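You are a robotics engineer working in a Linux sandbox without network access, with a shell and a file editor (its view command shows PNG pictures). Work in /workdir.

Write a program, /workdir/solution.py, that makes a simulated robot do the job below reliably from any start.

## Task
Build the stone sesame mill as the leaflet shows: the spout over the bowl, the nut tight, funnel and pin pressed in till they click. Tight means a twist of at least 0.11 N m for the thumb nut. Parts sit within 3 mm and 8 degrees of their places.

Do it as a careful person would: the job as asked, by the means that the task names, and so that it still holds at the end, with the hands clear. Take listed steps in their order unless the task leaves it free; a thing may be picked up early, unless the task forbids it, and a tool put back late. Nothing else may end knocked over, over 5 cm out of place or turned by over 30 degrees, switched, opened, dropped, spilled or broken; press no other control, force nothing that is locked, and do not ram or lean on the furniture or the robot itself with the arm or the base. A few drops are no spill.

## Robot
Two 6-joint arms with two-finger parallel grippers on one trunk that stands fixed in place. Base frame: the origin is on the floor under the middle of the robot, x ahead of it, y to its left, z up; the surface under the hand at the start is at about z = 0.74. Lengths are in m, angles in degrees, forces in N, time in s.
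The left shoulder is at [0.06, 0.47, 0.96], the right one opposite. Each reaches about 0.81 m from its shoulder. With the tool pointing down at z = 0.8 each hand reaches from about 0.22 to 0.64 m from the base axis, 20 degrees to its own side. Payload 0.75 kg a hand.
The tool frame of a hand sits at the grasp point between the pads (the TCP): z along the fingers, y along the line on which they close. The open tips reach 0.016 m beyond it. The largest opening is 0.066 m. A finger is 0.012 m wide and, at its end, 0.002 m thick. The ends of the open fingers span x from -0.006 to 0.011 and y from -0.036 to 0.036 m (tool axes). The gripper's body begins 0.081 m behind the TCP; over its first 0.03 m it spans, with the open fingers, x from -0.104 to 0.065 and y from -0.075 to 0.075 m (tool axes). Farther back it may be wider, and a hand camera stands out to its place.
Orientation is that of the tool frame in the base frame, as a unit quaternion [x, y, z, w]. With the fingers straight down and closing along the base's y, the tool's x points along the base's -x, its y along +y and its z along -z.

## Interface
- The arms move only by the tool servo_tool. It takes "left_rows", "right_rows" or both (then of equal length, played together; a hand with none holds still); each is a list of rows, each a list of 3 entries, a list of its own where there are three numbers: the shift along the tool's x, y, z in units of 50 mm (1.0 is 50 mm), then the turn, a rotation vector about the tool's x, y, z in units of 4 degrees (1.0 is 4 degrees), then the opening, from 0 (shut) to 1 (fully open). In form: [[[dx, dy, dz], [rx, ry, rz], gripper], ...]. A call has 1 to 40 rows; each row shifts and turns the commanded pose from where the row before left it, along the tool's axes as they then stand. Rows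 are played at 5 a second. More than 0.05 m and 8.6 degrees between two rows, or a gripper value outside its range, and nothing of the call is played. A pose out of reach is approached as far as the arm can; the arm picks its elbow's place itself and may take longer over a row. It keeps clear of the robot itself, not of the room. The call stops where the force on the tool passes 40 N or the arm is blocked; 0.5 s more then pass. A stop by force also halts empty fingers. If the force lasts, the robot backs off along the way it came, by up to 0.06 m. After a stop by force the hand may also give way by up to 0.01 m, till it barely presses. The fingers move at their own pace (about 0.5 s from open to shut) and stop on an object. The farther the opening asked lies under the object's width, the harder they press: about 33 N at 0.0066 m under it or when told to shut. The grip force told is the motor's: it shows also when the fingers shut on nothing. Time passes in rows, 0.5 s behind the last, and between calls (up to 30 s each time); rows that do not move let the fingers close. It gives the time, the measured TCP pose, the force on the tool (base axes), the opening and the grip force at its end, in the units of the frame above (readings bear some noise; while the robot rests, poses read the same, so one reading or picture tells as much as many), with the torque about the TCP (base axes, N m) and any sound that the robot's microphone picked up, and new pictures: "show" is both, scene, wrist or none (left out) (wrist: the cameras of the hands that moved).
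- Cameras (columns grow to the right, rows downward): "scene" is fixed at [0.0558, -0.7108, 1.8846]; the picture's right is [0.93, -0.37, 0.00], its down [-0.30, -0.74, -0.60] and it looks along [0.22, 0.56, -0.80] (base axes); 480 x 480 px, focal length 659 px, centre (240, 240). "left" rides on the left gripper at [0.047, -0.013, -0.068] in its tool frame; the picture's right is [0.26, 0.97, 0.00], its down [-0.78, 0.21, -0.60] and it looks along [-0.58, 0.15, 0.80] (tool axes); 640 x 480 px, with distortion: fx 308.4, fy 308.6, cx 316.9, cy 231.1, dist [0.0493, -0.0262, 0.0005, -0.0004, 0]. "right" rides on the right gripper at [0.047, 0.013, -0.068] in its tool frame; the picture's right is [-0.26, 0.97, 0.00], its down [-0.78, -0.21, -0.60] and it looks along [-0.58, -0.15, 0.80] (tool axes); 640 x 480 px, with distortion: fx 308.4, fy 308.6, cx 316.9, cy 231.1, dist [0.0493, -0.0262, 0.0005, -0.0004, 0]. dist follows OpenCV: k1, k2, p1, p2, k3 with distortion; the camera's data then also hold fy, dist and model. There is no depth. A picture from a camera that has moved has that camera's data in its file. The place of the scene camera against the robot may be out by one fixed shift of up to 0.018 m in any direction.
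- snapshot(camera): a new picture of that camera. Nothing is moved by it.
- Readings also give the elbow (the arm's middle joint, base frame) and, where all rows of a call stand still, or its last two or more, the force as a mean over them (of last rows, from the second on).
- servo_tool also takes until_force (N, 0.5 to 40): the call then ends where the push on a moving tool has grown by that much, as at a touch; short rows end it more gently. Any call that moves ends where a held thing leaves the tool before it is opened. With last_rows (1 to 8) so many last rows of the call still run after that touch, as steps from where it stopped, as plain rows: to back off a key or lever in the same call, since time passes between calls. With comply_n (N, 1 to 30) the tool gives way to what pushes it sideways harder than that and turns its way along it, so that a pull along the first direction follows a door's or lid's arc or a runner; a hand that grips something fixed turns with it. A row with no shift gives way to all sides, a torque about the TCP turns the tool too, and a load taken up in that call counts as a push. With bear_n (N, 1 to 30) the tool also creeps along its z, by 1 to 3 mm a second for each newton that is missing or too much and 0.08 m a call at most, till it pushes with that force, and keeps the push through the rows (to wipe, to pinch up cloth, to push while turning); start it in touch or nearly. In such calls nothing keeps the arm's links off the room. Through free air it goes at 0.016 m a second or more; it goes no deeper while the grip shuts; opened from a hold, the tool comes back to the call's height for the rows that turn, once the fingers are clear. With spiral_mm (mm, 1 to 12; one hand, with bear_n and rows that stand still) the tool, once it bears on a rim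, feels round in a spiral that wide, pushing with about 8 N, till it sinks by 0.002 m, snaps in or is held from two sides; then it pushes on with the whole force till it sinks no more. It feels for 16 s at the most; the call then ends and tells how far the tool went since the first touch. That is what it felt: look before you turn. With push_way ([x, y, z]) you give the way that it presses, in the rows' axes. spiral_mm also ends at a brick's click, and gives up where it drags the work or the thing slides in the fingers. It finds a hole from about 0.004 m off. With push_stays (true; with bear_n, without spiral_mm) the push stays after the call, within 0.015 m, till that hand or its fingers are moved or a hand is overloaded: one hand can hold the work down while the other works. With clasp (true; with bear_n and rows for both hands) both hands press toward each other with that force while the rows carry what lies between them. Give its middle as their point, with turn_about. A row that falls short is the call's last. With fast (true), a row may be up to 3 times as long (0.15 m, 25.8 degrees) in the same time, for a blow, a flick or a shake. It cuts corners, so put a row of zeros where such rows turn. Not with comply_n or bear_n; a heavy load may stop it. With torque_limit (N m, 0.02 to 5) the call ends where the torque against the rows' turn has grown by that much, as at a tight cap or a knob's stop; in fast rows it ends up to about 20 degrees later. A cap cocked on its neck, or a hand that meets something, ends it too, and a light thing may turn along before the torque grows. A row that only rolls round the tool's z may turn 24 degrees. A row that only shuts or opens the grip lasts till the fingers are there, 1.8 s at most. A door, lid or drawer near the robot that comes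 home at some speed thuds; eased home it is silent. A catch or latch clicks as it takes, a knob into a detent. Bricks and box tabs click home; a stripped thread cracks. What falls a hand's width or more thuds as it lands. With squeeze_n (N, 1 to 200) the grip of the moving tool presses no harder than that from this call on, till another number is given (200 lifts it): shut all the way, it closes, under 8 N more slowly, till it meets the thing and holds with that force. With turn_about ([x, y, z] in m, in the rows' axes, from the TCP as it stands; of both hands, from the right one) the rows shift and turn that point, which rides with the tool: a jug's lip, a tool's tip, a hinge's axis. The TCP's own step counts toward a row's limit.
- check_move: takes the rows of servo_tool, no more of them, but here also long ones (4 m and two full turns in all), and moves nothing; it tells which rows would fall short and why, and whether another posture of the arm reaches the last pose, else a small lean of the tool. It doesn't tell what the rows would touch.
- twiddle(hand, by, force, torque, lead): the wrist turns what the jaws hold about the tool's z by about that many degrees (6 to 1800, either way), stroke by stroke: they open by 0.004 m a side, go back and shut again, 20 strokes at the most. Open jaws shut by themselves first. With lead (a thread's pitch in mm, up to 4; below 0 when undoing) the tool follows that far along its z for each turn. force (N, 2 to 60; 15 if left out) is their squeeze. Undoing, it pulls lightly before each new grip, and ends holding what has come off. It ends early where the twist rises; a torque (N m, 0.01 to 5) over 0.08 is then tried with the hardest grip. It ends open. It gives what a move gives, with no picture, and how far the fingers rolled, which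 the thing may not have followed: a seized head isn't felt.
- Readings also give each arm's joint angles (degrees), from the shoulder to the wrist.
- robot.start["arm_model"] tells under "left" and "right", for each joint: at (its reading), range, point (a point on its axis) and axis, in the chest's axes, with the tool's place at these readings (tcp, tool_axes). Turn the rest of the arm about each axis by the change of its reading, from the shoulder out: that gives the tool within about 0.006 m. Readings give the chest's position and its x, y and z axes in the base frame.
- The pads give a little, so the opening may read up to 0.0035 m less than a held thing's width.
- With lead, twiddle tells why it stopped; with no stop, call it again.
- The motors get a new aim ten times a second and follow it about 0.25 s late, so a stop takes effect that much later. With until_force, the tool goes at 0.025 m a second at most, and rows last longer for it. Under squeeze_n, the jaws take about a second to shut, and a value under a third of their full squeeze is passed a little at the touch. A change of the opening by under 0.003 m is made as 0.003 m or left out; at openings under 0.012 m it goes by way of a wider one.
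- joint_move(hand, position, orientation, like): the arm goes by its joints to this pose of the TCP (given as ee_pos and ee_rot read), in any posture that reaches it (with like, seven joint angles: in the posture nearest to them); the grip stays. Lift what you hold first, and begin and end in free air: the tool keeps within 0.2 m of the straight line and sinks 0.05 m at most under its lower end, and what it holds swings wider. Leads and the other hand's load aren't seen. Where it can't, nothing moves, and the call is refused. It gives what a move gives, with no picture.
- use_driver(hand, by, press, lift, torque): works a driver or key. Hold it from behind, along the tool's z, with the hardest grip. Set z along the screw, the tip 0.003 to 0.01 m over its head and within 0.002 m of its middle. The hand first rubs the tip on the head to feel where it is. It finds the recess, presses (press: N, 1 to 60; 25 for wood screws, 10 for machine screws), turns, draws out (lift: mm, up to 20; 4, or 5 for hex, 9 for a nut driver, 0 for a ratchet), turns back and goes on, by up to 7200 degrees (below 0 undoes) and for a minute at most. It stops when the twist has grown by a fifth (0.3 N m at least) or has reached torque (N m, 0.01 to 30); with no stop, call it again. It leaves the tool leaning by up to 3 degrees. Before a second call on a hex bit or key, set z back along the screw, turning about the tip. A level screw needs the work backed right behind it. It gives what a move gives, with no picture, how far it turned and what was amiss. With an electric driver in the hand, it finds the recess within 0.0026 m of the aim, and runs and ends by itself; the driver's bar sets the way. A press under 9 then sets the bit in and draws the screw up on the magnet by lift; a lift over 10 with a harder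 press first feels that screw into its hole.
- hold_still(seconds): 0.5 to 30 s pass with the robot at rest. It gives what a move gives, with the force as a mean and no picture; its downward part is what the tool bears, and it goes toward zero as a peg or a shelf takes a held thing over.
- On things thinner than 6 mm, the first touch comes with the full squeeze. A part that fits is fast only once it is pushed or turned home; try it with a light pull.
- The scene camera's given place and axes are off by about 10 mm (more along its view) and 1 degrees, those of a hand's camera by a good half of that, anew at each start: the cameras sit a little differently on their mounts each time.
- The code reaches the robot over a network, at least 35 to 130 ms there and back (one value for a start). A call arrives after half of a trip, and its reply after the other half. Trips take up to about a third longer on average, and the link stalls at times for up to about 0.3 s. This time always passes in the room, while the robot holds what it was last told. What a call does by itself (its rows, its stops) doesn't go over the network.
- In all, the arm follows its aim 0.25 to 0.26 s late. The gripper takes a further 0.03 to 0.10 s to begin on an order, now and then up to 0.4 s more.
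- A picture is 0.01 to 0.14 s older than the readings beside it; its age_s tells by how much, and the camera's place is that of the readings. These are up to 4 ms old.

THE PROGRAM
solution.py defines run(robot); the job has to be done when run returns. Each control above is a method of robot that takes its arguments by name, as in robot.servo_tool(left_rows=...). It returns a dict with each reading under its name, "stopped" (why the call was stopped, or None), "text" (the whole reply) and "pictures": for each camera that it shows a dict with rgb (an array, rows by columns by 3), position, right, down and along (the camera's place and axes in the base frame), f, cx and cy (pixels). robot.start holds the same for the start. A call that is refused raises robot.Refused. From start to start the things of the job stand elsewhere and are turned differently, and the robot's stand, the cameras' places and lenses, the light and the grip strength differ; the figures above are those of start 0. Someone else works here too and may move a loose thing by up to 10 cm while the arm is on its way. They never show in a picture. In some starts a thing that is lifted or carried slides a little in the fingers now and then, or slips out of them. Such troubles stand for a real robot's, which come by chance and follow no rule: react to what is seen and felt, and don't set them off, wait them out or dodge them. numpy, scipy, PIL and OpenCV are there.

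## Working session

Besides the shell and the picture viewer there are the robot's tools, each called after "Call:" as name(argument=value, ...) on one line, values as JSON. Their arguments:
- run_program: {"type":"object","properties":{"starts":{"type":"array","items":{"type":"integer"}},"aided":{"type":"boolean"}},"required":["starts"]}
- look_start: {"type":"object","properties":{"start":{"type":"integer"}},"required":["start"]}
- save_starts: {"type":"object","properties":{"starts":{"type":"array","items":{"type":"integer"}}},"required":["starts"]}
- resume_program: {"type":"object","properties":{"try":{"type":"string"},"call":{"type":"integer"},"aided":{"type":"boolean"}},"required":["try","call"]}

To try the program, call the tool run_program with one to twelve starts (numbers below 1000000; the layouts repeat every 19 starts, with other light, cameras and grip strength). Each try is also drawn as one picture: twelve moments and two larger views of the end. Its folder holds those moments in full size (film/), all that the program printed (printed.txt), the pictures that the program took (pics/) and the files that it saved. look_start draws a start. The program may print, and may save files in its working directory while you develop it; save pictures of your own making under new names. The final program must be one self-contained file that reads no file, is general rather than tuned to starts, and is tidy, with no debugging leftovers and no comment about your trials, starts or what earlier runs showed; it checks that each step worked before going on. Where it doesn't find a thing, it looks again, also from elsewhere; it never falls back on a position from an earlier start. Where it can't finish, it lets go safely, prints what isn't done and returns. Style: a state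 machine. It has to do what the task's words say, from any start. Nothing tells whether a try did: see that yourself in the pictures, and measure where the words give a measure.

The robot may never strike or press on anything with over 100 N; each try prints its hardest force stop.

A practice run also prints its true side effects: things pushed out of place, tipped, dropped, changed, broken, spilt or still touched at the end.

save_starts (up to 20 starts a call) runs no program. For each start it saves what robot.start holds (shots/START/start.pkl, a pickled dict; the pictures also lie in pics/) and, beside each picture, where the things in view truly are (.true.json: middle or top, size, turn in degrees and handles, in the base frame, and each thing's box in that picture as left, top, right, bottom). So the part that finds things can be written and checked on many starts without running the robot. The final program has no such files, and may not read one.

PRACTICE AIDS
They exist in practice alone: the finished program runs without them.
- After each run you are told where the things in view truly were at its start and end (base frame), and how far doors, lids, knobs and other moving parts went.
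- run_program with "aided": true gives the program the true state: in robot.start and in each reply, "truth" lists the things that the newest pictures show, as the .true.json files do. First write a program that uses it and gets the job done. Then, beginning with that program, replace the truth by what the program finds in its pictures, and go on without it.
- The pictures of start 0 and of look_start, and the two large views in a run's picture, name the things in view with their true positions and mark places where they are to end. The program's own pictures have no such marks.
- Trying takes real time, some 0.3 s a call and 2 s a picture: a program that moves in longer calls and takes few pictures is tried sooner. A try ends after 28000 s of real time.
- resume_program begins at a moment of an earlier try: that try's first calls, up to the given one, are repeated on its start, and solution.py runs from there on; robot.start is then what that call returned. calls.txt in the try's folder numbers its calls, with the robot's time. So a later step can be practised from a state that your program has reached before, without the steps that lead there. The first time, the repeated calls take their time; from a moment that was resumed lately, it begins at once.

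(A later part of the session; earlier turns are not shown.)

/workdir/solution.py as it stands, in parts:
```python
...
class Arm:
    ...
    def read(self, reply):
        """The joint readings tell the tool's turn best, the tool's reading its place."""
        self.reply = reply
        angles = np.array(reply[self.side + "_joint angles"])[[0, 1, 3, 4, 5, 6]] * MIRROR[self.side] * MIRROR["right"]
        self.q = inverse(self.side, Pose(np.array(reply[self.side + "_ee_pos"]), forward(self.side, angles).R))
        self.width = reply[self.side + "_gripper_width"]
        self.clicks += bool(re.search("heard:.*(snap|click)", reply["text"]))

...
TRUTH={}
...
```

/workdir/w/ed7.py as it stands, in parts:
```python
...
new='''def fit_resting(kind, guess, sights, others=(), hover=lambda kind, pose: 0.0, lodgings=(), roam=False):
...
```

```bash
cd /workdir; grep -h "push\|snap\|TROUBLE" runs/05[23]_start157/log.txt | cut -c1-220; cat w/final.py
```

```text
      push 4 sunk -1.1 aside [-0.9  1.8] lag [-1.4  1.  -4.4] dq [-0.07  0.02  0.79  0.26 -0.53 -0.13] F [-1.4, -0.5, 5.5] M [-0.09, -0.18, -0.06] w 14.7 n 562
      push 8 sunk 4.4 aside [-1.4  2.4] lag [-2.5  2.8 -1.3] dq [-0.04 -0.32  0.71  0.29  0.28 -0.38] F [-1.9, 0.9, 12.2] M [-0.12, -0.12, -0.03] w 14.5 n 563
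      push 11 sunk 5.7 aside [-0.3  1.8] lag [-2.5  3.9 -1.2] dq [ 0.06 -0.46  0.94  0.28  0.17 -0.31] F [-9.0, 6.3, 13.4] M [-0.07, 0.04, -0.03] w 14.1 n 564
   call 565 servo_tool ['heard: snap']
      push 14 sunk 6.9 aside [0.5 1.1] lag [-1.9  4.5 -0.4] dq [ 0.17 -0.41  0.67  0.13  0.47  0.23] F [-7.2, 7.2, 16.2] M [0.11, -0.21, -0.09] w 13.9 n 565
      push 4 sunk 0.1 aside [-0.5  2.4] lag [-0.3  2.8 -4.2] dq [ 0.14  0.16  0.44  0.21 -0.05  0.01] F [0.2, -0.9, 5.2] M [-0.03, -0.15, -0.05] w 15.0 n 568
      push 8 sunk 4.3 aside [-1.1  1.2] lag [-1.2  3.3 -1.7] dq [ 0.19 -0.13  0.43 -0.07  0.32  0.25] F [-9.5, 7.9, 9.3] M [-0.12, -0.11, -0.04] w 14.5 n 569
   call 570 servo_tool ['heard: snap']
      push 11 sunk 6.0 aside [1.1 0.8] lag [ 0.2  3.7 -1. ] dq [ 0.22 -0.04  0.2   0.21  0.36 -0.1 ] F [-6.7, 7.1, 11.5] M [0.12, -0.25, -0.06] w 14.3 n 570
import glob,re
text=''
for f in sorted(glob.glob('/workdir/src/*.py')):
    text+=''.join(l for l in open(f) if '# DEV' not in l).rstrip('\n')+'\n\n\n'
text=text.replace('def run(self, state=State.SURVEY):','def run(self):').replace('        while state is not None:\n','        state = State.SURVEY\n        while state is not None:\n')
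text+='def run(robot):\n    Builder(robot).run()\n'
open('/workdir/solution.py','w').write(text)
```

```bash
cd /workdir; : > w/resume.txt; cp -r src w/src_bak18; python w/final.py; cp solution.py w/final_v3.py; python -m pyflakes solution.py 2>&1 | head; python - <<'EOF'
import ast,re
s=open('/workdir/solution.py').read(); ast.parse(s); exec(compile(s,'s','exec'),{'__name__':'s'})
print(len(s.split('\n')),'lines; long:',[i+1 for i,l in enumerate(s.split('\n')) if len(l)>120])
print(re.findall(r'.*\b(?:plog|TRUTH|KEEP|DEV|open\(|pickle|truth|checkpoint)\b.*',s))
EOF
diff w/final_v2.py solution.py | grep -c '^[<>]'; head -40 solution.py
```

```text
python3.13: No module named pyflakes
2370 lines; long: []
[]
109
"""Builds the stone sesame mill.

The hand cameras first survey the table; the same pictures calibrate the arms. Each part is then found by fitting its
shape to edges, carried to its seat in the leaflet's order, felt into place and looked at once more. The nut is turned
till it bears the twist asked for, and funnel and pin are pressed till they click. `Builder`, at the end of the file,
is the state machine that leads all this.

Lengths are in metres and angles in degrees. Poses are in the robot's base frame unless a name says otherwise.
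"""
import copy
import itertools
import re
from collections import Counter, defaultdict
from contextlib import suppress
from dataclasses import dataclass, replace
from enum import Enum, auto
from functools import cached_property

import cv2
import numpy as np
from scipy import ndimage
from scipy.linalg import block_diag
from scipy.spatial.transform import Rotation

MM = 0.001
UP = np.array([0.0, 0.0, 1.0])


class Trouble(Exception):
    """A step did not go as planned; the state machine decides what follows."""


class Stopped(Trouble):
    """The robot ended a move early."""


# ---------------------------------------------------------------- geometry

def unit(v):
    v = np.asarray(v, float)
```

Call:
run_program(starts=[170,171,172,173,174,175,176,177,178,179,180,181])

```text
start 170: the program ran to its end; ended at 1605 s after 858 calls; force stops 0; side effects: none; picture: runs/054_start170/film.png
truly, at the start (base frame, m): mill base middle [0.506, -0.049, 0.826], turned -85.0 degrees; sesame bowl middle [0.358, -0.041, 0.757], turned 140.0 degrees; catch pan middle [0.393, 0.271, 0.756], turned -86.0 degrees; furrowed millstone middle [0.584, 0.382, 0.765], turned -88.0 degrees; runner stone middle [0.556, 0.208, 0.769], turned -1.0 degrees; brass collar middle [0.349, -0.517, 0.746], turned 124.0 degrees; wooden grip middle [0.485, -0.397, 0.771], turned -90.0 degrees; thumb nut middle [0.505, -0.223, 0.756], turned -157.0 degrees; copper funnel middle [0.529, -0.476, 0.752], turned -87.0 degrees; handle pin middle [0.491, -0.354, 0.756], turned -169.0 degrees; millstone board middle [0.446, 0.263, 0.744], turned -86.0 degrees; mill fittings board middle [0.455, -0.315, 0.751], turned -90.0 degrees; sesame mill leaflet middle [0.783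, -0.035, 0.873], turned -102.0 degrees
truly, at the end (base frame, m): mill base middle [0.506, -0.049, 0.826], turned -85.0 degrees; sesame bowl middle [0.513, -0.123, 0.779], turned -160.0 degrees; catch pan middle [0.505, -0.028, 0.814], turned -84.0 degrees; furrowed millstone middle [0.503, -0.014, 0.838], turned -176.0 degrees; runner stone middle [0.503, -0.014, 0.865], turned -83.0 degrees; brass collar middle [0.503, -0.014, 0.892], turned -68.0 degrees; wooden grip middle [0.509, -0.048, 0.899], turned -106.0 degrees; thumb nut middle [0.503, -0.014, 0.907], turned -155.0 degrees; copper funnel middle [0.498, 0.022, 0.882], turned -159.0 degrees; handle pin middle [0.508, -0.048, 0.888], turned -126.0 degrees; mill fittings board middle [0.455, -0.315, 0.751], turned -90.0 degrees; millstone board middle [0.446, 0.263, 0.744], turned -86.0 degrees
Trouble in step PICK (furrowed stone): the left arm was stopped: stopped in row 7 (left hand): the held thing left the tool; the commanded pose is now the measured one
Trouble in step ENTER (handle pin): the handle pin doesn't go on
The mill is built. The thumb nut bore 0.15 N m; funnel and pin clicked.

start 171: the program ran to its end; ended at 1448 s after 740 calls; force stops 0; side effects: none; picture: runs/054_start171/film.png
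truly, at the start (base frame, m): mill base middle [0.434, 0.055, 0.826], turned 173.0 degrees; sesame bowl middle [0.37, -0.089, 0.765], turned 14.0 degrees; catch pan middle [0.354, 0.315, 0.756], turned -83.0 degrees; furrowed millstone middle [0.513, 0.457, 0.765], turned -128.0 degrees; runner stone middle [0.54, 0.243, 0.769], turned 79.0 degrees; brass collar middle [0.296, -0.295, 0.754], turned 95.0 degrees; wooden grip middle [0.44, -0.283, 0.771], turned -93.0 degrees; thumb nut middle [0.466, -0.376, 0.748], turned 66.0 degrees; copper funnel middle [0.613, -0.072, 0.752], turned -142.0 degrees; handle pin middle [0.461, -0.153, 0.756], turned 61.0 degrees; millstone board middle [0.436, 0.316, 0.744], turned -89.0 degrees; mill fittings board middle [0.414, -0.2, 0.751], turned -93.0 degrees
truly, at the end (base frame, m): mill base middle [0.434, 0.055, 0.826], turned 173.0 degrees; sesame bowl middle [0.36, 0.064, 0.779], turned 102.0 degrees; catch pan middle [0.455, 0.052, 0.814], turned 173.0 degrees; furrowed millstone middle [0.468, 0.05, 0.838], turned 176.0 degrees; runner stone middle [0.469, 0.05, 0.865], turned 173.0 degrees; brass collar middle [0.469, 0.05, 0.892], turned 45.0 degrees; wooden grip middle [0.435, 0.053, 0.9], turned -131.0 degrees; thumb nut middle [0.468, 0.05, 0.907], turned -173.0 degrees; copper funnel middle [0.505, 0.046, 0.882], turned 111.0 degrees; handle pin middle [0.434, 0.053, 0.889], turned 139.0 degrees; millstone board middle [0.436, 0.316, 0.744], turned -89.0 degrees; mill fittings board middle [0.413, -0.2, 0.751], turned -93.0 degrees; blue tea bowl middle [0.423, -0.638, 0.763], turned -90.0 degrees
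Trouble in step CARRY (furrowed stone): the left arm was stopped: stopped in row 9 (left hand): the held thing left the tool; the commanded pose is now the measured one
The mill is built. The thumb nut bore 0.16 N m; funnel and pin clicked.

start 172: the program ran to its end; ended at 1321 s after 692 calls; force stops 0; side effects: none; picture: runs/054_start172/film.png
truly, at the start (base frame, m): mill base middle [0.512, -0.094, 0.826], turned -96.0 degrees; sesame bowl middle [0.583, -0.271, 0.765], turned 120.0 degrees; catch pan middle [0.413, 0.204, 0.756], turned 107.0 degrees; furrowed millstone middle [0.615, 0.358, 0.765], turned -82.0 degrees; runner stone middle [0.566, 0.158, 0.769], turned -86.0 degrees; brass collar middle [0.521, -0.591, 0.746], turned -111.0 degrees; wooden grip middle [0.489, -0.429, 0.771], turned 10.0 degrees; thumb nut middle [0.399, -0.543, 0.748], turned 174.0 degrees; copper funnel middle [0.499, -0.276, 0.76], turned 89.0 degrees; handle pin middle [0.535, -0.377, 0.776], turned -90.0 degrees; millstone board middle [0.486, 0.214, 0.744], turned -86.0 degrees; mill fittings board middle [0.505, -0.365, 0.751], turned -90.0 degrees
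truly, at the end (base frame, m): mill base middle [0.512, -0.094, 0.826], turned -96.0 degrees; sesame bowl middle [0.504, -0.169, 0.779], turned 18.0 degrees; catch pan middle [0.515, -0.073, 0.814], turned -94.0 degrees; furrowed millstone middle [0.516, -0.059, 0.838], turned -99.0 degrees; runner stone middle [0.516, -0.059, 0.865], turned -95.0 degrees; brass collar middle [0.516, -0.059, 0.892], turned 46.0 degrees; wooden grip middle [0.512, -0.095, 0.899], turned 9.0 degrees; thumb nut middle [0.516, -0.059, 0.907], turned 118.0 degrees; copper funnel middle [0.519, -0.023, 0.882], turned 173.0 degrees; handle pin middle [0.512, -0.095, 0.888], turned -106.0 degrees; mill fittings board middle [0.505, -0.365, 0.751], turned -90.0 degrees; millstone board middle [0.486, 0.214, 0.744], turned -86.0 degrees
The mill is built. The thumb nut bore 0.18 N m; funnel and pin clicked.

start 173: the program ran to its end; ended at 1257 s after 673 calls; force stops 0; side effects: none; picture: runs/054_start173/film.png
truly, at the start (base frame, m): mill base middle [0.523, 0.019, 0.826], turned -94.0 degrees; sesame bowl middle [0.388, 0.13, 0.757], turned -83.0 degrees; catch pan middle [0.439, 0.331, 0.756], turned -91.0 degrees; furrowed millstone middle [0.609, 0.409, 0.766], turned -156.0 degrees; runner stone middle [0.566, 0.256, 0.769], turned -91.0 degrees; brass collar middle [0.365, -0.326, 0.754], turned -173.0 degrees; wooden grip middle [0.465, -0.35, 0.771], turned -155.0 degrees; thumb nut middle [0.348, 0.015, 0.748], turned -62.0 degrees; copper funnel middle [0.577, -0.16, 0.76], turned 136.0 degrees; handle pin middle [0.477, -0.297, 0.756], turned -136.0 degrees; mill fittings board middle [0.496, -0.274, 0.751], turned -89.0 degrees; millstone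 board middle [0.491, 0.319, 0.744], turned -91.0 degrees
truly, at the end (base frame, m): mill base middle [0.523, 0.019, 0.826], turned -94.0 degrees; sesame bowl middle [0.518, -0.056, 0.779], turned -133.0 degrees; catch pan middle [0.524, 0.04, 0.814], turned -94.0 degrees; furrowed millstone middle [0.525, 0.053, 0.838], turned 173.0 degrees; runner stone middle [0.525, 0.054, 0.865], turned -94.0 degrees; brass collar middle [0.525, 0.054, 0.892], turned -96.0 degrees; wooden grip middle [0.522, 0.018, 0.899], turned -159.0 degrees; thumb nut middle [0.525, 0.053, 0.907], turned 9.0 degrees; copper funnel middle [0.527, 0.09, 0.882], turned -5.0 degrees; handle pin middle [0.522, 0.018, 0.888], turned -175.0 degrees; millstone board middle [0.491, 0.319, 0.744], turned -91.0 degrees; mill fittings board middle [0.496, -0.274, 0.751], turned -89.0 degrees
The mill is built. The thumb nut bore 0.18 N m; funnel and pin clicked.

start 174: the program ran to its end; ended at 2447 s after 1378 calls; force stops 0; side effects: none; picture: runs/054_start174/film.png
truly, at the start (base frame, m): mill base middle [0.42, 0.008, 0.826], turned -89.0 degrees; sesame bowl middle [0.26, 0.041, 0.757], turned -34.0 degrees; catch pan middle [0.325, 0.344, 0.756], turned -91.0 degrees; furrowed millstone middle [0.533, 0.381, 0.764], turned -166.0 degrees; runner stone middle [0.491, 0.231, 0.769], turned 93.0 degrees; brass collar middle [0.484, -0.178, 0.754], turned 14.0 degrees; wooden grip middle [0.454, -0.367, 0.771], turned 6.0 degrees; thumb nut middle [0.272, -0.042, 0.748], turned 12.0 degrees; copper funnel middle [0.27, -0.095, 0.752], turned 47.0 degrees; handle pin middle [0.379, -0.287, 0.756], turned -44.0 degrees; millstone board middle [0.376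, 0.332, 0.744], turned -91.0 degrees; mill fittings board middle [0.405, -0.265, 0.751], turned -90.0 degrees; sesame mill leaflet middle [0.693, 0.034, 0.873], turned -96.0 degrees
truly, at the end (base frame, m): mill base middle [0.42, 0.008, 0.826], turned -89.0 degrees; sesame bowl middle [0.422, -0.067, 0.779], turned 151.0 degrees; catch pan middle [0.42, 0.029, 0.814], turned -91.0 degrees; furrowed millstone middle [0.42, 0.043, 0.838], turned 178.0 degrees; runner stone middle [0.42, 0.043, 0.865], turned -86.0 degrees; brass collar middle [0.42, 0.043, 0.892], turned 85.0 degrees; wooden grip middle [0.454, -0.367, 0.771], turned 6.0 degrees; thumb nut middle [0.42, 0.043, 0.907], turned 63.0 degrees; copper funnel middle [0.262, -0.092, 0.752], turned 39.0 degrees; handle pin middle [0.376, -0.29, 0.756], turned -121.0 degrees; millstone board middle [0.376, 0.332, 0.744], turned -91.0 degrees; mill fittings board middle [0.405, -0.265, 0.751], turned -90.0 degrees; blue tea bowl middle [0.373, -0.688, 0.763], turned -90.0 degrees
Trouble in step ENTER (funnel): the funnel has slid in the fingers
Trouble in step ENTER (funnel): the funnel doesn't go on
Trouble in step ENTER (funnel): the funnel doesn't go on
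Trouble in step ENTER (funnel): the funnel has slid in the fingers
Trouble in step STEER (funnel): the funnel has swivelled in the fingers
Trouble in step ENTER (funnel): the funnel doesn't go on
Trouble in step ENTER (funnel): the funnel doesn't go on
Not done: funnel, handle pin, wooden grip.

start 175: the program ran to its end; ended at 1197 s after 621 calls; force stops 0; side effects: none; picture: runs/054_start175/film.png
truly, at the start (base frame, m): mill base middle [0.454, 0.062, 0.826], turned -99.0 degrees; sesame bowl middle [0.372, -0.397, 0.757], turned -169.0 degrees; catch pan middle [0.385, 0.338, 0.756], turned -8.0 degrees; furrowed millstone middle [0.629, 0.502, 0.764], turned 23.0 degrees; runner stone middle [0.549, 0.313, 0.769], turned -92.0 degrees; brass collar middle [0.324, 0.107, 0.746], turned 102.0 degrees; wooden grip middle [0.432, -0.309, 0.771], turned -22.0 degrees; thumb nut middle [0.336, -0.139, 0.756], turned -48.0 degrees; copper funnel middle [0.361, -0.225, 0.76], turned -111.0 degrees; handle pin middle [0.411, -0.15, 0.756], turned -119.0 degrees; mill fittings board middle [0.449, -0.208, 0.751], turned -92.0 degrees; millstone board middle [0.476, 0.377, 0.744], turned -92.0 degrees
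truly, at the end (base frame, m): mill base middle [0.454, 0.062, 0.826], turned -99.0 degrees; sesame bowl middle [0.443, -0.013, 0.779], turned 156.0 degrees; catch pan middle [0.457, 0.082, 0.814], turned -99.0 degrees; furrowed millstone middle [0.46, 0.096, 0.838], turned -8.0 degrees; runner stone middle [0.46, 0.097, 0.865], turned -98.0 degrees; brass collar middle [0.46, 0.096, 0.892], turned 132.0 degrees; wooden grip middle [0.456, 0.062, 0.899], turned -35.0 degrees; thumb nut middle [0.459, 0.096, 0.907], turned -161.0 degrees; copper funnel middle [0.465, 0.132, 0.882], turned 168.0 degrees; handle pin middle [0.455, 0.061, 0.888], turned -156.0 degrees; millstone board middle [0.476, 0.377, 0.744], turned -92.0 degrees; mill fittings board middle [0.449, -0.208, 0.751], turned -92.0 degrees
The mill is built. The thumb nut bore 0.26 N m; funnel and pin clicked.

start 176: the program ran to its end; ended at 1249 s after 652 calls; force stops 0; side effects: none; picture: runs/054_start176/film.png
truly, at the start (base frame, m): mill base middle [0.499, 0.062, 0.826], turned -113.0 degrees; sesame bowl middle [0.607, -0.211, 0.761], turned -47.0 degrees; catch pan middle [0.398, 0.376, 0.756], turned -77.0 degrees; furrowed millstone middle [0.535, 0.548, 0.764], turned -127.0 degrees; runner stone middle [0.54, 0.333, 0.769], turned -77.0 degrees; brass collar middle [0.315, -0.103, 0.752], turned 95.0 degrees; wooden grip middle [0.43, -0.311, 0.771], turned -170.0 degrees; thumb nut middle [0.425, -0.374, 0.748], turned 68.0 degrees; copper funnel middle [0.296, -0.018, 0.752], turned 118.0 degrees; handle pin middle [0.434, -0.162, 0.756], turned -130.0 degrees; mill fittings board middle [0.455, -0.215, 0.751], turned -90.0 degrees; millstone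 board middle [0.452, 0.377, 0.744], turned -77.0 degrees
truly, at the end (base frame, m): mill base middle [0.499, 0.062, 0.826], turned -113.0 degrees; sesame bowl middle [0.47, -0.006, 0.779], turned -29.0 degrees; catch pan middle [0.507, 0.081, 0.814], turned -113.0 degrees; furrowed millstone middle [0.513, 0.094, 0.838], turned -110.0 degrees; runner stone middle [0.512, 0.094, 0.865], turned -113.0 degrees; brass collar middle [0.513, 0.094, 0.892], turned 166.0 degrees; wooden grip middle [0.498, 0.06, 0.899], turned -163.0 degrees; thumb nut middle [0.513, 0.094, 0.907], turned 42.0 degrees; copper funnel middle [0.526, 0.127, 0.882], turned -9.0 degrees; handle pin middle [0.498, 0.06, 0.888], turned 175.0 degrees; millstone board middle [0.452, 0.377, 0.744], turned -77.0 degrees; mill fittings board middle [0.455, -0.215, 0.751], turned -90.0 degrees
The mill is built. The thumb nut bore 0.21 N m; funnel and pin clicked.

start 177: the program ran to its end; ended at 1532 s after 810 calls; force stops 0; side effects: none; picture: runs/054_start177/film.png
truly, at the start (base frame, m): mill base middle [0.505, -0.018, 0.826], turned -14.0 degrees; sesame bowl middle [0.504, -0.425, 0.757], turned -180.0 degrees; catch pan middle [0.43, 0.386, 0.756], turned 173.0 degrees; furrowed millstone middle [0.629, 0.439, 0.763], turned -84.0 degrees; runner stone middle [0.61, 0.264, 0.769], turned 88.0 degrees; brass collar middle [0.387, -0.439, 0.746], turned 104.0 degrees; wooden grip middle [0.472, -0.349, 0.771], turned 24.0 degrees; thumb nut middle [0.348, -0.305, 0.748], turned 76.0 degrees; copper funnel middle [0.612, -0.193, 0.76], turned 105.0 degrees; handle pin middle [0.465, -0.262, 0.756], turned 50.0 degrees; millstone board middle [0.513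, 0.285, 0.744], turned -91.0 degrees; mill fittings board middle [0.505, -0.265, 0.751], turned -90.0 degrees
truly, at the end (base frame, m): mill base middle [0.505, -0.018, 0.826], turned -14.0 degrees; sesame bowl middle [0.578, -0.036, 0.779], turned -170.0 degrees; catch pan middle [0.484, -0.012, 0.814], turned -13.0 degrees; furrowed millstone middle [0.471, -0.009, 0.838], turned -102.0 degrees; runner stone middle [0.471, -0.009, 0.865], turned -8.0 degrees; brass collar middle [0.471, -0.009, 0.892], turned -118.0 degrees; wooden grip middle [0.638, -0.097, 0.751], turned -117.0 degrees; thumb nut middle [0.471, -0.009, 0.907], turned 129.0 degrees; copper funnel middle [0.435, -0.004, 0.882], turned 110.0 degrees; handle pin middle [0.509, -0.012, 0.889], turned -122.0 degrees; mill fittings board middle [0.505, -0.265, 0.751], turned -90.0 degrees; millstone board middle [0.513, 0.285, 0.744], turned -91.0 degrees
Trouble in step VERIFY (wooden grip): the wooden grip isn't seen in its place
Trouble in step PLAN (wooden grip): no grasp takes the wooden grip to its place
Trouble in step PLAN (wooden grip): no grasp takes the wooden grip to its place
Trouble in step PLAN (wooden grip): no grasp takes the wooden grip to its place
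Trouble in step PLAN (wooden grip): no grasp takes the wooden grip to its place
Trouble in step PLAN (wooden grip): no grasp takes the wooden grip to its place
Trouble in step PLAN (wooden grip): no grasp takes the wooden grip to its place
Trouble in step PLAN (wooden grip): no grasp takes the wooden grip to its place
Not done: wooden grip.

start 178: the program ran to its end; ended at 1257 s after 639 calls; force stops 0; side effects: none; picture: runs/054_start178/film.png
truly, at the start (base frame, m): mill base middle [0.469, 0.069, 0.826], turned -92.0 degrees; sesame bowl middle [0.363, -0.228, 0.765], turned -82.0 degrees; catch pan middle [0.365, 0.318, 0.756], turned -88.0 degrees; furrowed millstone middle [0.562, 0.469, 0.766], turned -177.0 degrees; runner stone middle [0.55, 0.3, 0.769], turned -89.0 degrees; brass collar middle [0.53, -0.343, 0.752], turned 94.0 degrees; wooden grip middle [0.507, -0.297, 0.771], turned -89.0 degrees; thumb nut middle [0.398, -0.348, 0.753], turned 5.0 degrees; copper funnel middle [0.483, -0.379, 0.752], turned 119.0 degrees; handle pin middle [0.47, -0.198, 0.756], turned 73.0 degrees; mill fittings board middle [0.475, -0.215, 0.751], turned -89.0 degrees
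truly, at the end (base frame, m): mill base middle [0.469, 0.069, 0.826], turned -92.0 degrees; sesame bowl middle [0.467, -0.006, 0.779], turned -42.0 degrees; catch pan middle [0.47, 0.09, 0.814], turned -92.0 degrees; furrowed millstone middle [0.47, 0.104, 0.838], turned 91.0 degrees; runner stone middle [0.469, 0.104, 0.865], turned -91.0 degrees; brass collar middle [0.47, 0.104, 0.892], turned -159.0 degrees; wooden grip middle [0.469, 0.068, 0.899], turned -99.0 degrees; thumb nut middle [0.47, 0.104, 0.907], turned 152.0 degrees; copper funnel middle [0.47, 0.14, 0.882], turned 38.0 degrees; handle pin middle [0.469, 0.068, 0.888], turned -154.0 degrees; millstone board middle [0.472, 0.36, 0.744], turned -89.0 degrees; blue tea bowl middle [0.423, -0.638, 0.763], turned -90.0 degrees; mill fittings board middle [0.475, -0.215, 0.751], turned -89.0 degrees
The mill is built. The thumb nut bore 0.21 N m; funnel and pin clicked.

start 179: the program ran to its end; ended at 1220 s after 641 calls; force stops 0; side effects: none; picture: runs/054_start179/film.png
truly, at the start (base frame, m): mill base middle [0.462, -0.03, 0.826], turned 167.0 degrees; sesame bowl middle [0.346, -0.261, 0.765], turned -137.0 degrees; catch pan middle [0.376, 0.28, 0.756], turned -82.0 degrees; furrowed millstone middle [0.531, 0.411, 0.766], turned -68.0 degrees; runner stone middle [0.513, 0.226, 0.769], turned -82.0 degrees; brass collar middle [0.53, -0.258, 0.754], turned 71.0 degrees; wooden grip middle [0.506, -0.385, 0.771], turned 80.0 degrees; thumb nut middle [0.38, -0.353, 0.756], turned -74.0 degrees; copper funnel middle [0.344, -0.424, 0.76], turned -30.0 degrees; handle pin middle [0.46, -0.366, 0.756], turned 11.0 degrees; mill fittings board middle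 [0.456, -0.319, 0.751], turned -83.0 degrees; millstone board middle [0.429, 0.276, 0.744], turned -82.0 degrees
truly, at the end (base frame, m): mill base middle [0.462, -0.03, 0.826], turned 167.0 degrees; sesame bowl middle [0.389, -0.014, 0.779], turned -53.0 degrees; catch pan middle [0.482, -0.035, 0.814], turned 167.0 degrees; furrowed millstone middle [0.496, -0.038, 0.838], turned -106.0 degrees; runner stone middle [0.496, -0.038, 0.865], turned 169.0 degrees; brass collar middle [0.495, -0.038, 0.892], turned -155.0 degrees; wooden grip middle [0.461, -0.031, 0.899], turned 59.0 degrees; thumb nut middle [0.496, -0.038, 0.907], turned 153.0 degrees; copper funnel middle [0.531, -0.045, 0.882], turned 94.0 degrees; handle pin middle [0.461, -0.031, 0.888], turned -178.0 degrees; mill fittings board middle [0.456, -0.319, 0.751], turned -83.0 degrees; millstone board middle [0.429, 0.276, 0.744], turned -82.0 degrees
The mill is built. The thumb nut bore 0.19 N m; funnel and pin clicked.

start 180: the program ran to its end; ended at 1176 s after 624 calls; force stops 0; side effects: none; picture: runs/054_start180/film.png
truly, at the start (base frame, m): mill base middle [0.453, 0.017, 0.826], turned -83.0 degrees; sesame bowl middle [0.292, -0.456, 0.757], turned -136.0 degrees; catch pan middle [0.347, 0.329, 0.756], turned -93.0 degrees; furrowed millstone middle [0.542, 0.427, 0.766], turned 142.0 degrees; runner stone middle [0.472, 0.249, 0.769], turned -93.0 degrees; brass collar middle [0.35, -0.351, 0.754], turned 80.0 degrees; wooden grip middle [0.399, -0.327, 0.771], turned 13.0 degrees; thumb nut middle [0.296, -0.355, 0.756], turned 123.0 degrees; copper funnel middle [0.517, -0.158, 0.76], turned -93.0 degrees; handle pin middle [0.389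, -0.247, 0.756], turned 90.0 degrees; mill fittings board middle [0.405, -0.265, 0.751], turned -90.0 degrees; millstone board middle [0.399, 0.315, 0.744], turned -93.0 degrees; sesame mill leaflet middle [0.716, -0.045, 0.873], turned -94.0 degrees
truly, at the end (base frame, m): mill base middle [0.453, 0.017, 0.826], turned -83.0 degrees; sesame bowl middle [0.463, -0.058, 0.779], turned 131.0 degrees; catch pan middle [0.451, 0.039, 0.814], turned -83.0 degrees; furrowed millstone middle [0.449, 0.052, 0.838], turned 96.0 degrees; runner stone middle [0.449, 0.052, 0.865], turned -84.0 degrees; brass collar middle [0.449, 0.052, 0.892], turned 39.0 degrees; wooden grip middle [0.453, 0.017, 0.899], turned -14.0 degrees; thumb nut middle [0.449, 0.052, 0.907], turned 77.0 degrees; copper funnel middle [0.445, 0.088, 0.882], turned -175.0 degrees; handle pin middle [0.453, 0.016, 0.888], turned -73.0 degrees; millstone board middle [0.399, 0.315, 0.744], turned -93.0 degrees; mill fittings board middle [0.405, -0.265, 0.751], turned -90.0 degrees
The mill is built. The thumb nut bore 0.18 N m; funnel and pin clicked.

start 181: the program ran to its end; ended at 1312 s after 668 calls; force stops 0; side effects: none; picture: runs/054_start181/film.png
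truly, at the start (base frame, m): mill base middle [0.404, 0.015, 0.826], turned 175.0 degrees; sesame bowl middle [0.318, 0.157, 0.757], turned 61.0 degrees; catch pan middle [0.326, 0.379, 0.756], turned -82.0 degrees; furrowed millstone middle [0.471, 0.5, 0.766], turned 122.0 degrees; runner stone middle [0.499, 0.311, 0.769], turned -82.0 degrees; brass collar middle [0.484, -0.232, 0.754], turned -165.0 degrees; wooden grip middle [0.39, -0.293, 0.771], turned 26.0 degrees; thumb nut middle [0.277, -0.355, 0.751], turned -108.0 degrees; copper funnel middle [0.491, -0.312, 0.76], turned 53.0 degrees; handle pin middle [0.367, -0.256, 0.756], turned -4.0 degrees; mill fittings board middle [0.394, -0.217, 0.751], turned -89.0 degrees; sesame mill leaflet middle [0.72, 0.024, 0.873], turned -87.0 degrees; millstone board middle [0.414, 0.362, 0.744], turned -82.0 degrees
truly, at the end (base frame, m): mill base middle [0.404, 0.015, 0.826], turned 175.0 degrees; sesame bowl middle [0.329, 0.022, 0.779], turned 59.0 degrees; catch pan middle [0.424, 0.013, 0.814], turned 175.0 degrees; furrowed millstone middle [0.439, 0.012, 0.838], turned 82.0 degrees; runner stone middle [0.438, 0.012, 0.865], turned 175.0 degrees; brass collar middle [0.438, 0.012, 0.892], turned -53.0 degrees; wooden grip middle [0.404, 0.016, 0.9], turned -19.0 degrees; thumb nut middle [0.439, 0.012, 0.907], turned 13.0 degrees; copper funnel middle [0.474, 0.009, 0.882], turned 86.0 degrees; handle pin middle [0.404, 0.016, 0.889], turned -165.0 degrees; millstone board middle [0.414, 0.362, 0.744], turned -82.0 degrees; mill fittings board middle [0.394, -0.217, 0.751], turned -89.0 degrees; blue tea bowl middle [0.373, -0.638, 0.763], turned -90.0 degrees
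The mill is built. The thumb nut bore 0.25 N m; funnel and pin clicked.
```

```bash
cd /workdir; cat > w/pm2.py <<'EOF'
from PIL import Image,ImageDraw
import glob,sys
r,lo,hi,out=sys.argv[1],int(sys.argv[2]),int(sys.argv[3]),sys.argv[4]
fs=[f for f in sorted(glob.glob(f'runs/{r}/pics/*.png'),key=lambda f:int(f.split('/')[-1].split('_')[0])) if lo<=int(f.split('/')[-1].split('_')[0])<=hi][:30]
C=5; w,h=400,300
W=Image.new('RGB',(w*C,h*((len(fs)+C-1)//C)))
for k,f in enumerate(fs):
    im=Image.open(f).convert('RGB').resize((w,h)); ImageDraw.Draw(im).text((4,4),f.split('/')[-1],fill=(255,255,0)); W.paste(im,(k%C*w,k//C*h))
W.save(out)
EOF
ls runs/054_start174/pics | grep png | sort -n | sed 's/.png//' | tr '\n' ' ' | cut -c1000-2600; echo; ls runs/054_start177/pics | grep png | sort -n | sed 's/.png//' | tail -75 | tr '\n' ' '; python w/pm2.py 054_start174 540 720 w/t0.png; python w/pm2.py 054_start177 660 800 w/t1.png
```

```text
27_left 330_left 332_left 333_right 341_left 359_left 370_left 380_left 391_left 401_left 412_left 422_left 433_left 443_left 454_left 464_left 475_left 485_left 496_left 506_left 517_left 527_left 537_left 547_left 552_left 557_left 562_left 567_left 572_left 579_left 581_left 584_right 586_right 588_right 590_right 592_left 594_right 597_right 600_right 604_right 605_left 613_right 621_right 626_right 631_right 636_right 641_right 650_right 655_right 666_right 677_right 682_right 689_right 691_right 693_right 695_right 697_left 699_right 702_right 705_right 708_right 709_left 718_right 726_right 731_right 736_right 741_right 746_right 751_right 759_right 768_right 776_right 787_right 795_right 800_right 804_right 812_right 814_right 817_left 819_left 822_right 824_right 826_left 828_right 837_right 841_right 844_right 845_left 850_right 855_right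 860_right 871_right 876_right 884_right 889_right 901_right 909_right 920_right 928_right 936_right 947_right 952_right 959_right 961_right 963_right 965_right 967_left 969_right 975_right 978_right 981_right 982_left 987_right 995_right 1007_right 1015_right 1023_right 1031_right 1036_right 1041_right 1049_right 1057_right 1066_right 1080_right 1088_right 1092_right 1099_right 1101_right 1103_right 1105_right 1107_left 1109_right 1116_right 1119_right 1122_right 1123_left 1128_right 1136_right 1141_right 1152_right 1163_right 1174_right 1179_right 1187_right 1189_right 1191_right 1193_right 1195_left 1197_right 1200_right 1203_right 1206_right 1207_left 1212_right 1223_right 1231_right 1236_right 1245_right 1253_right 1258_right 

636_left 638_right 641_right 644_right 646_right 647_left 662_right 664_right 666_right 669_right 671_right 673_right 675_right 677_right 679_left 681_right 684_right 687_right 690_right 691_left 696_right 708_right 713_right 721_right 735_right 747_right 755_right 768_right 770_right 773_left 775_left 777_left 780_left 782_left 784_left 786_left 788_left 790_left 793_right 795_right 797_right 799_right 801_right 803_right 805_right 807_right 809_right 811_right 813_right 815_right 819_left 821_left 823_left 826_right 828_right 830_right 832_right 834_right 836_right 838_right 840_right 842_right 844_right 846_right 848_right 850_right 852_right 854_right 856_right 858_right 861_right 863_right 865_right 867_right 869_right 
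```

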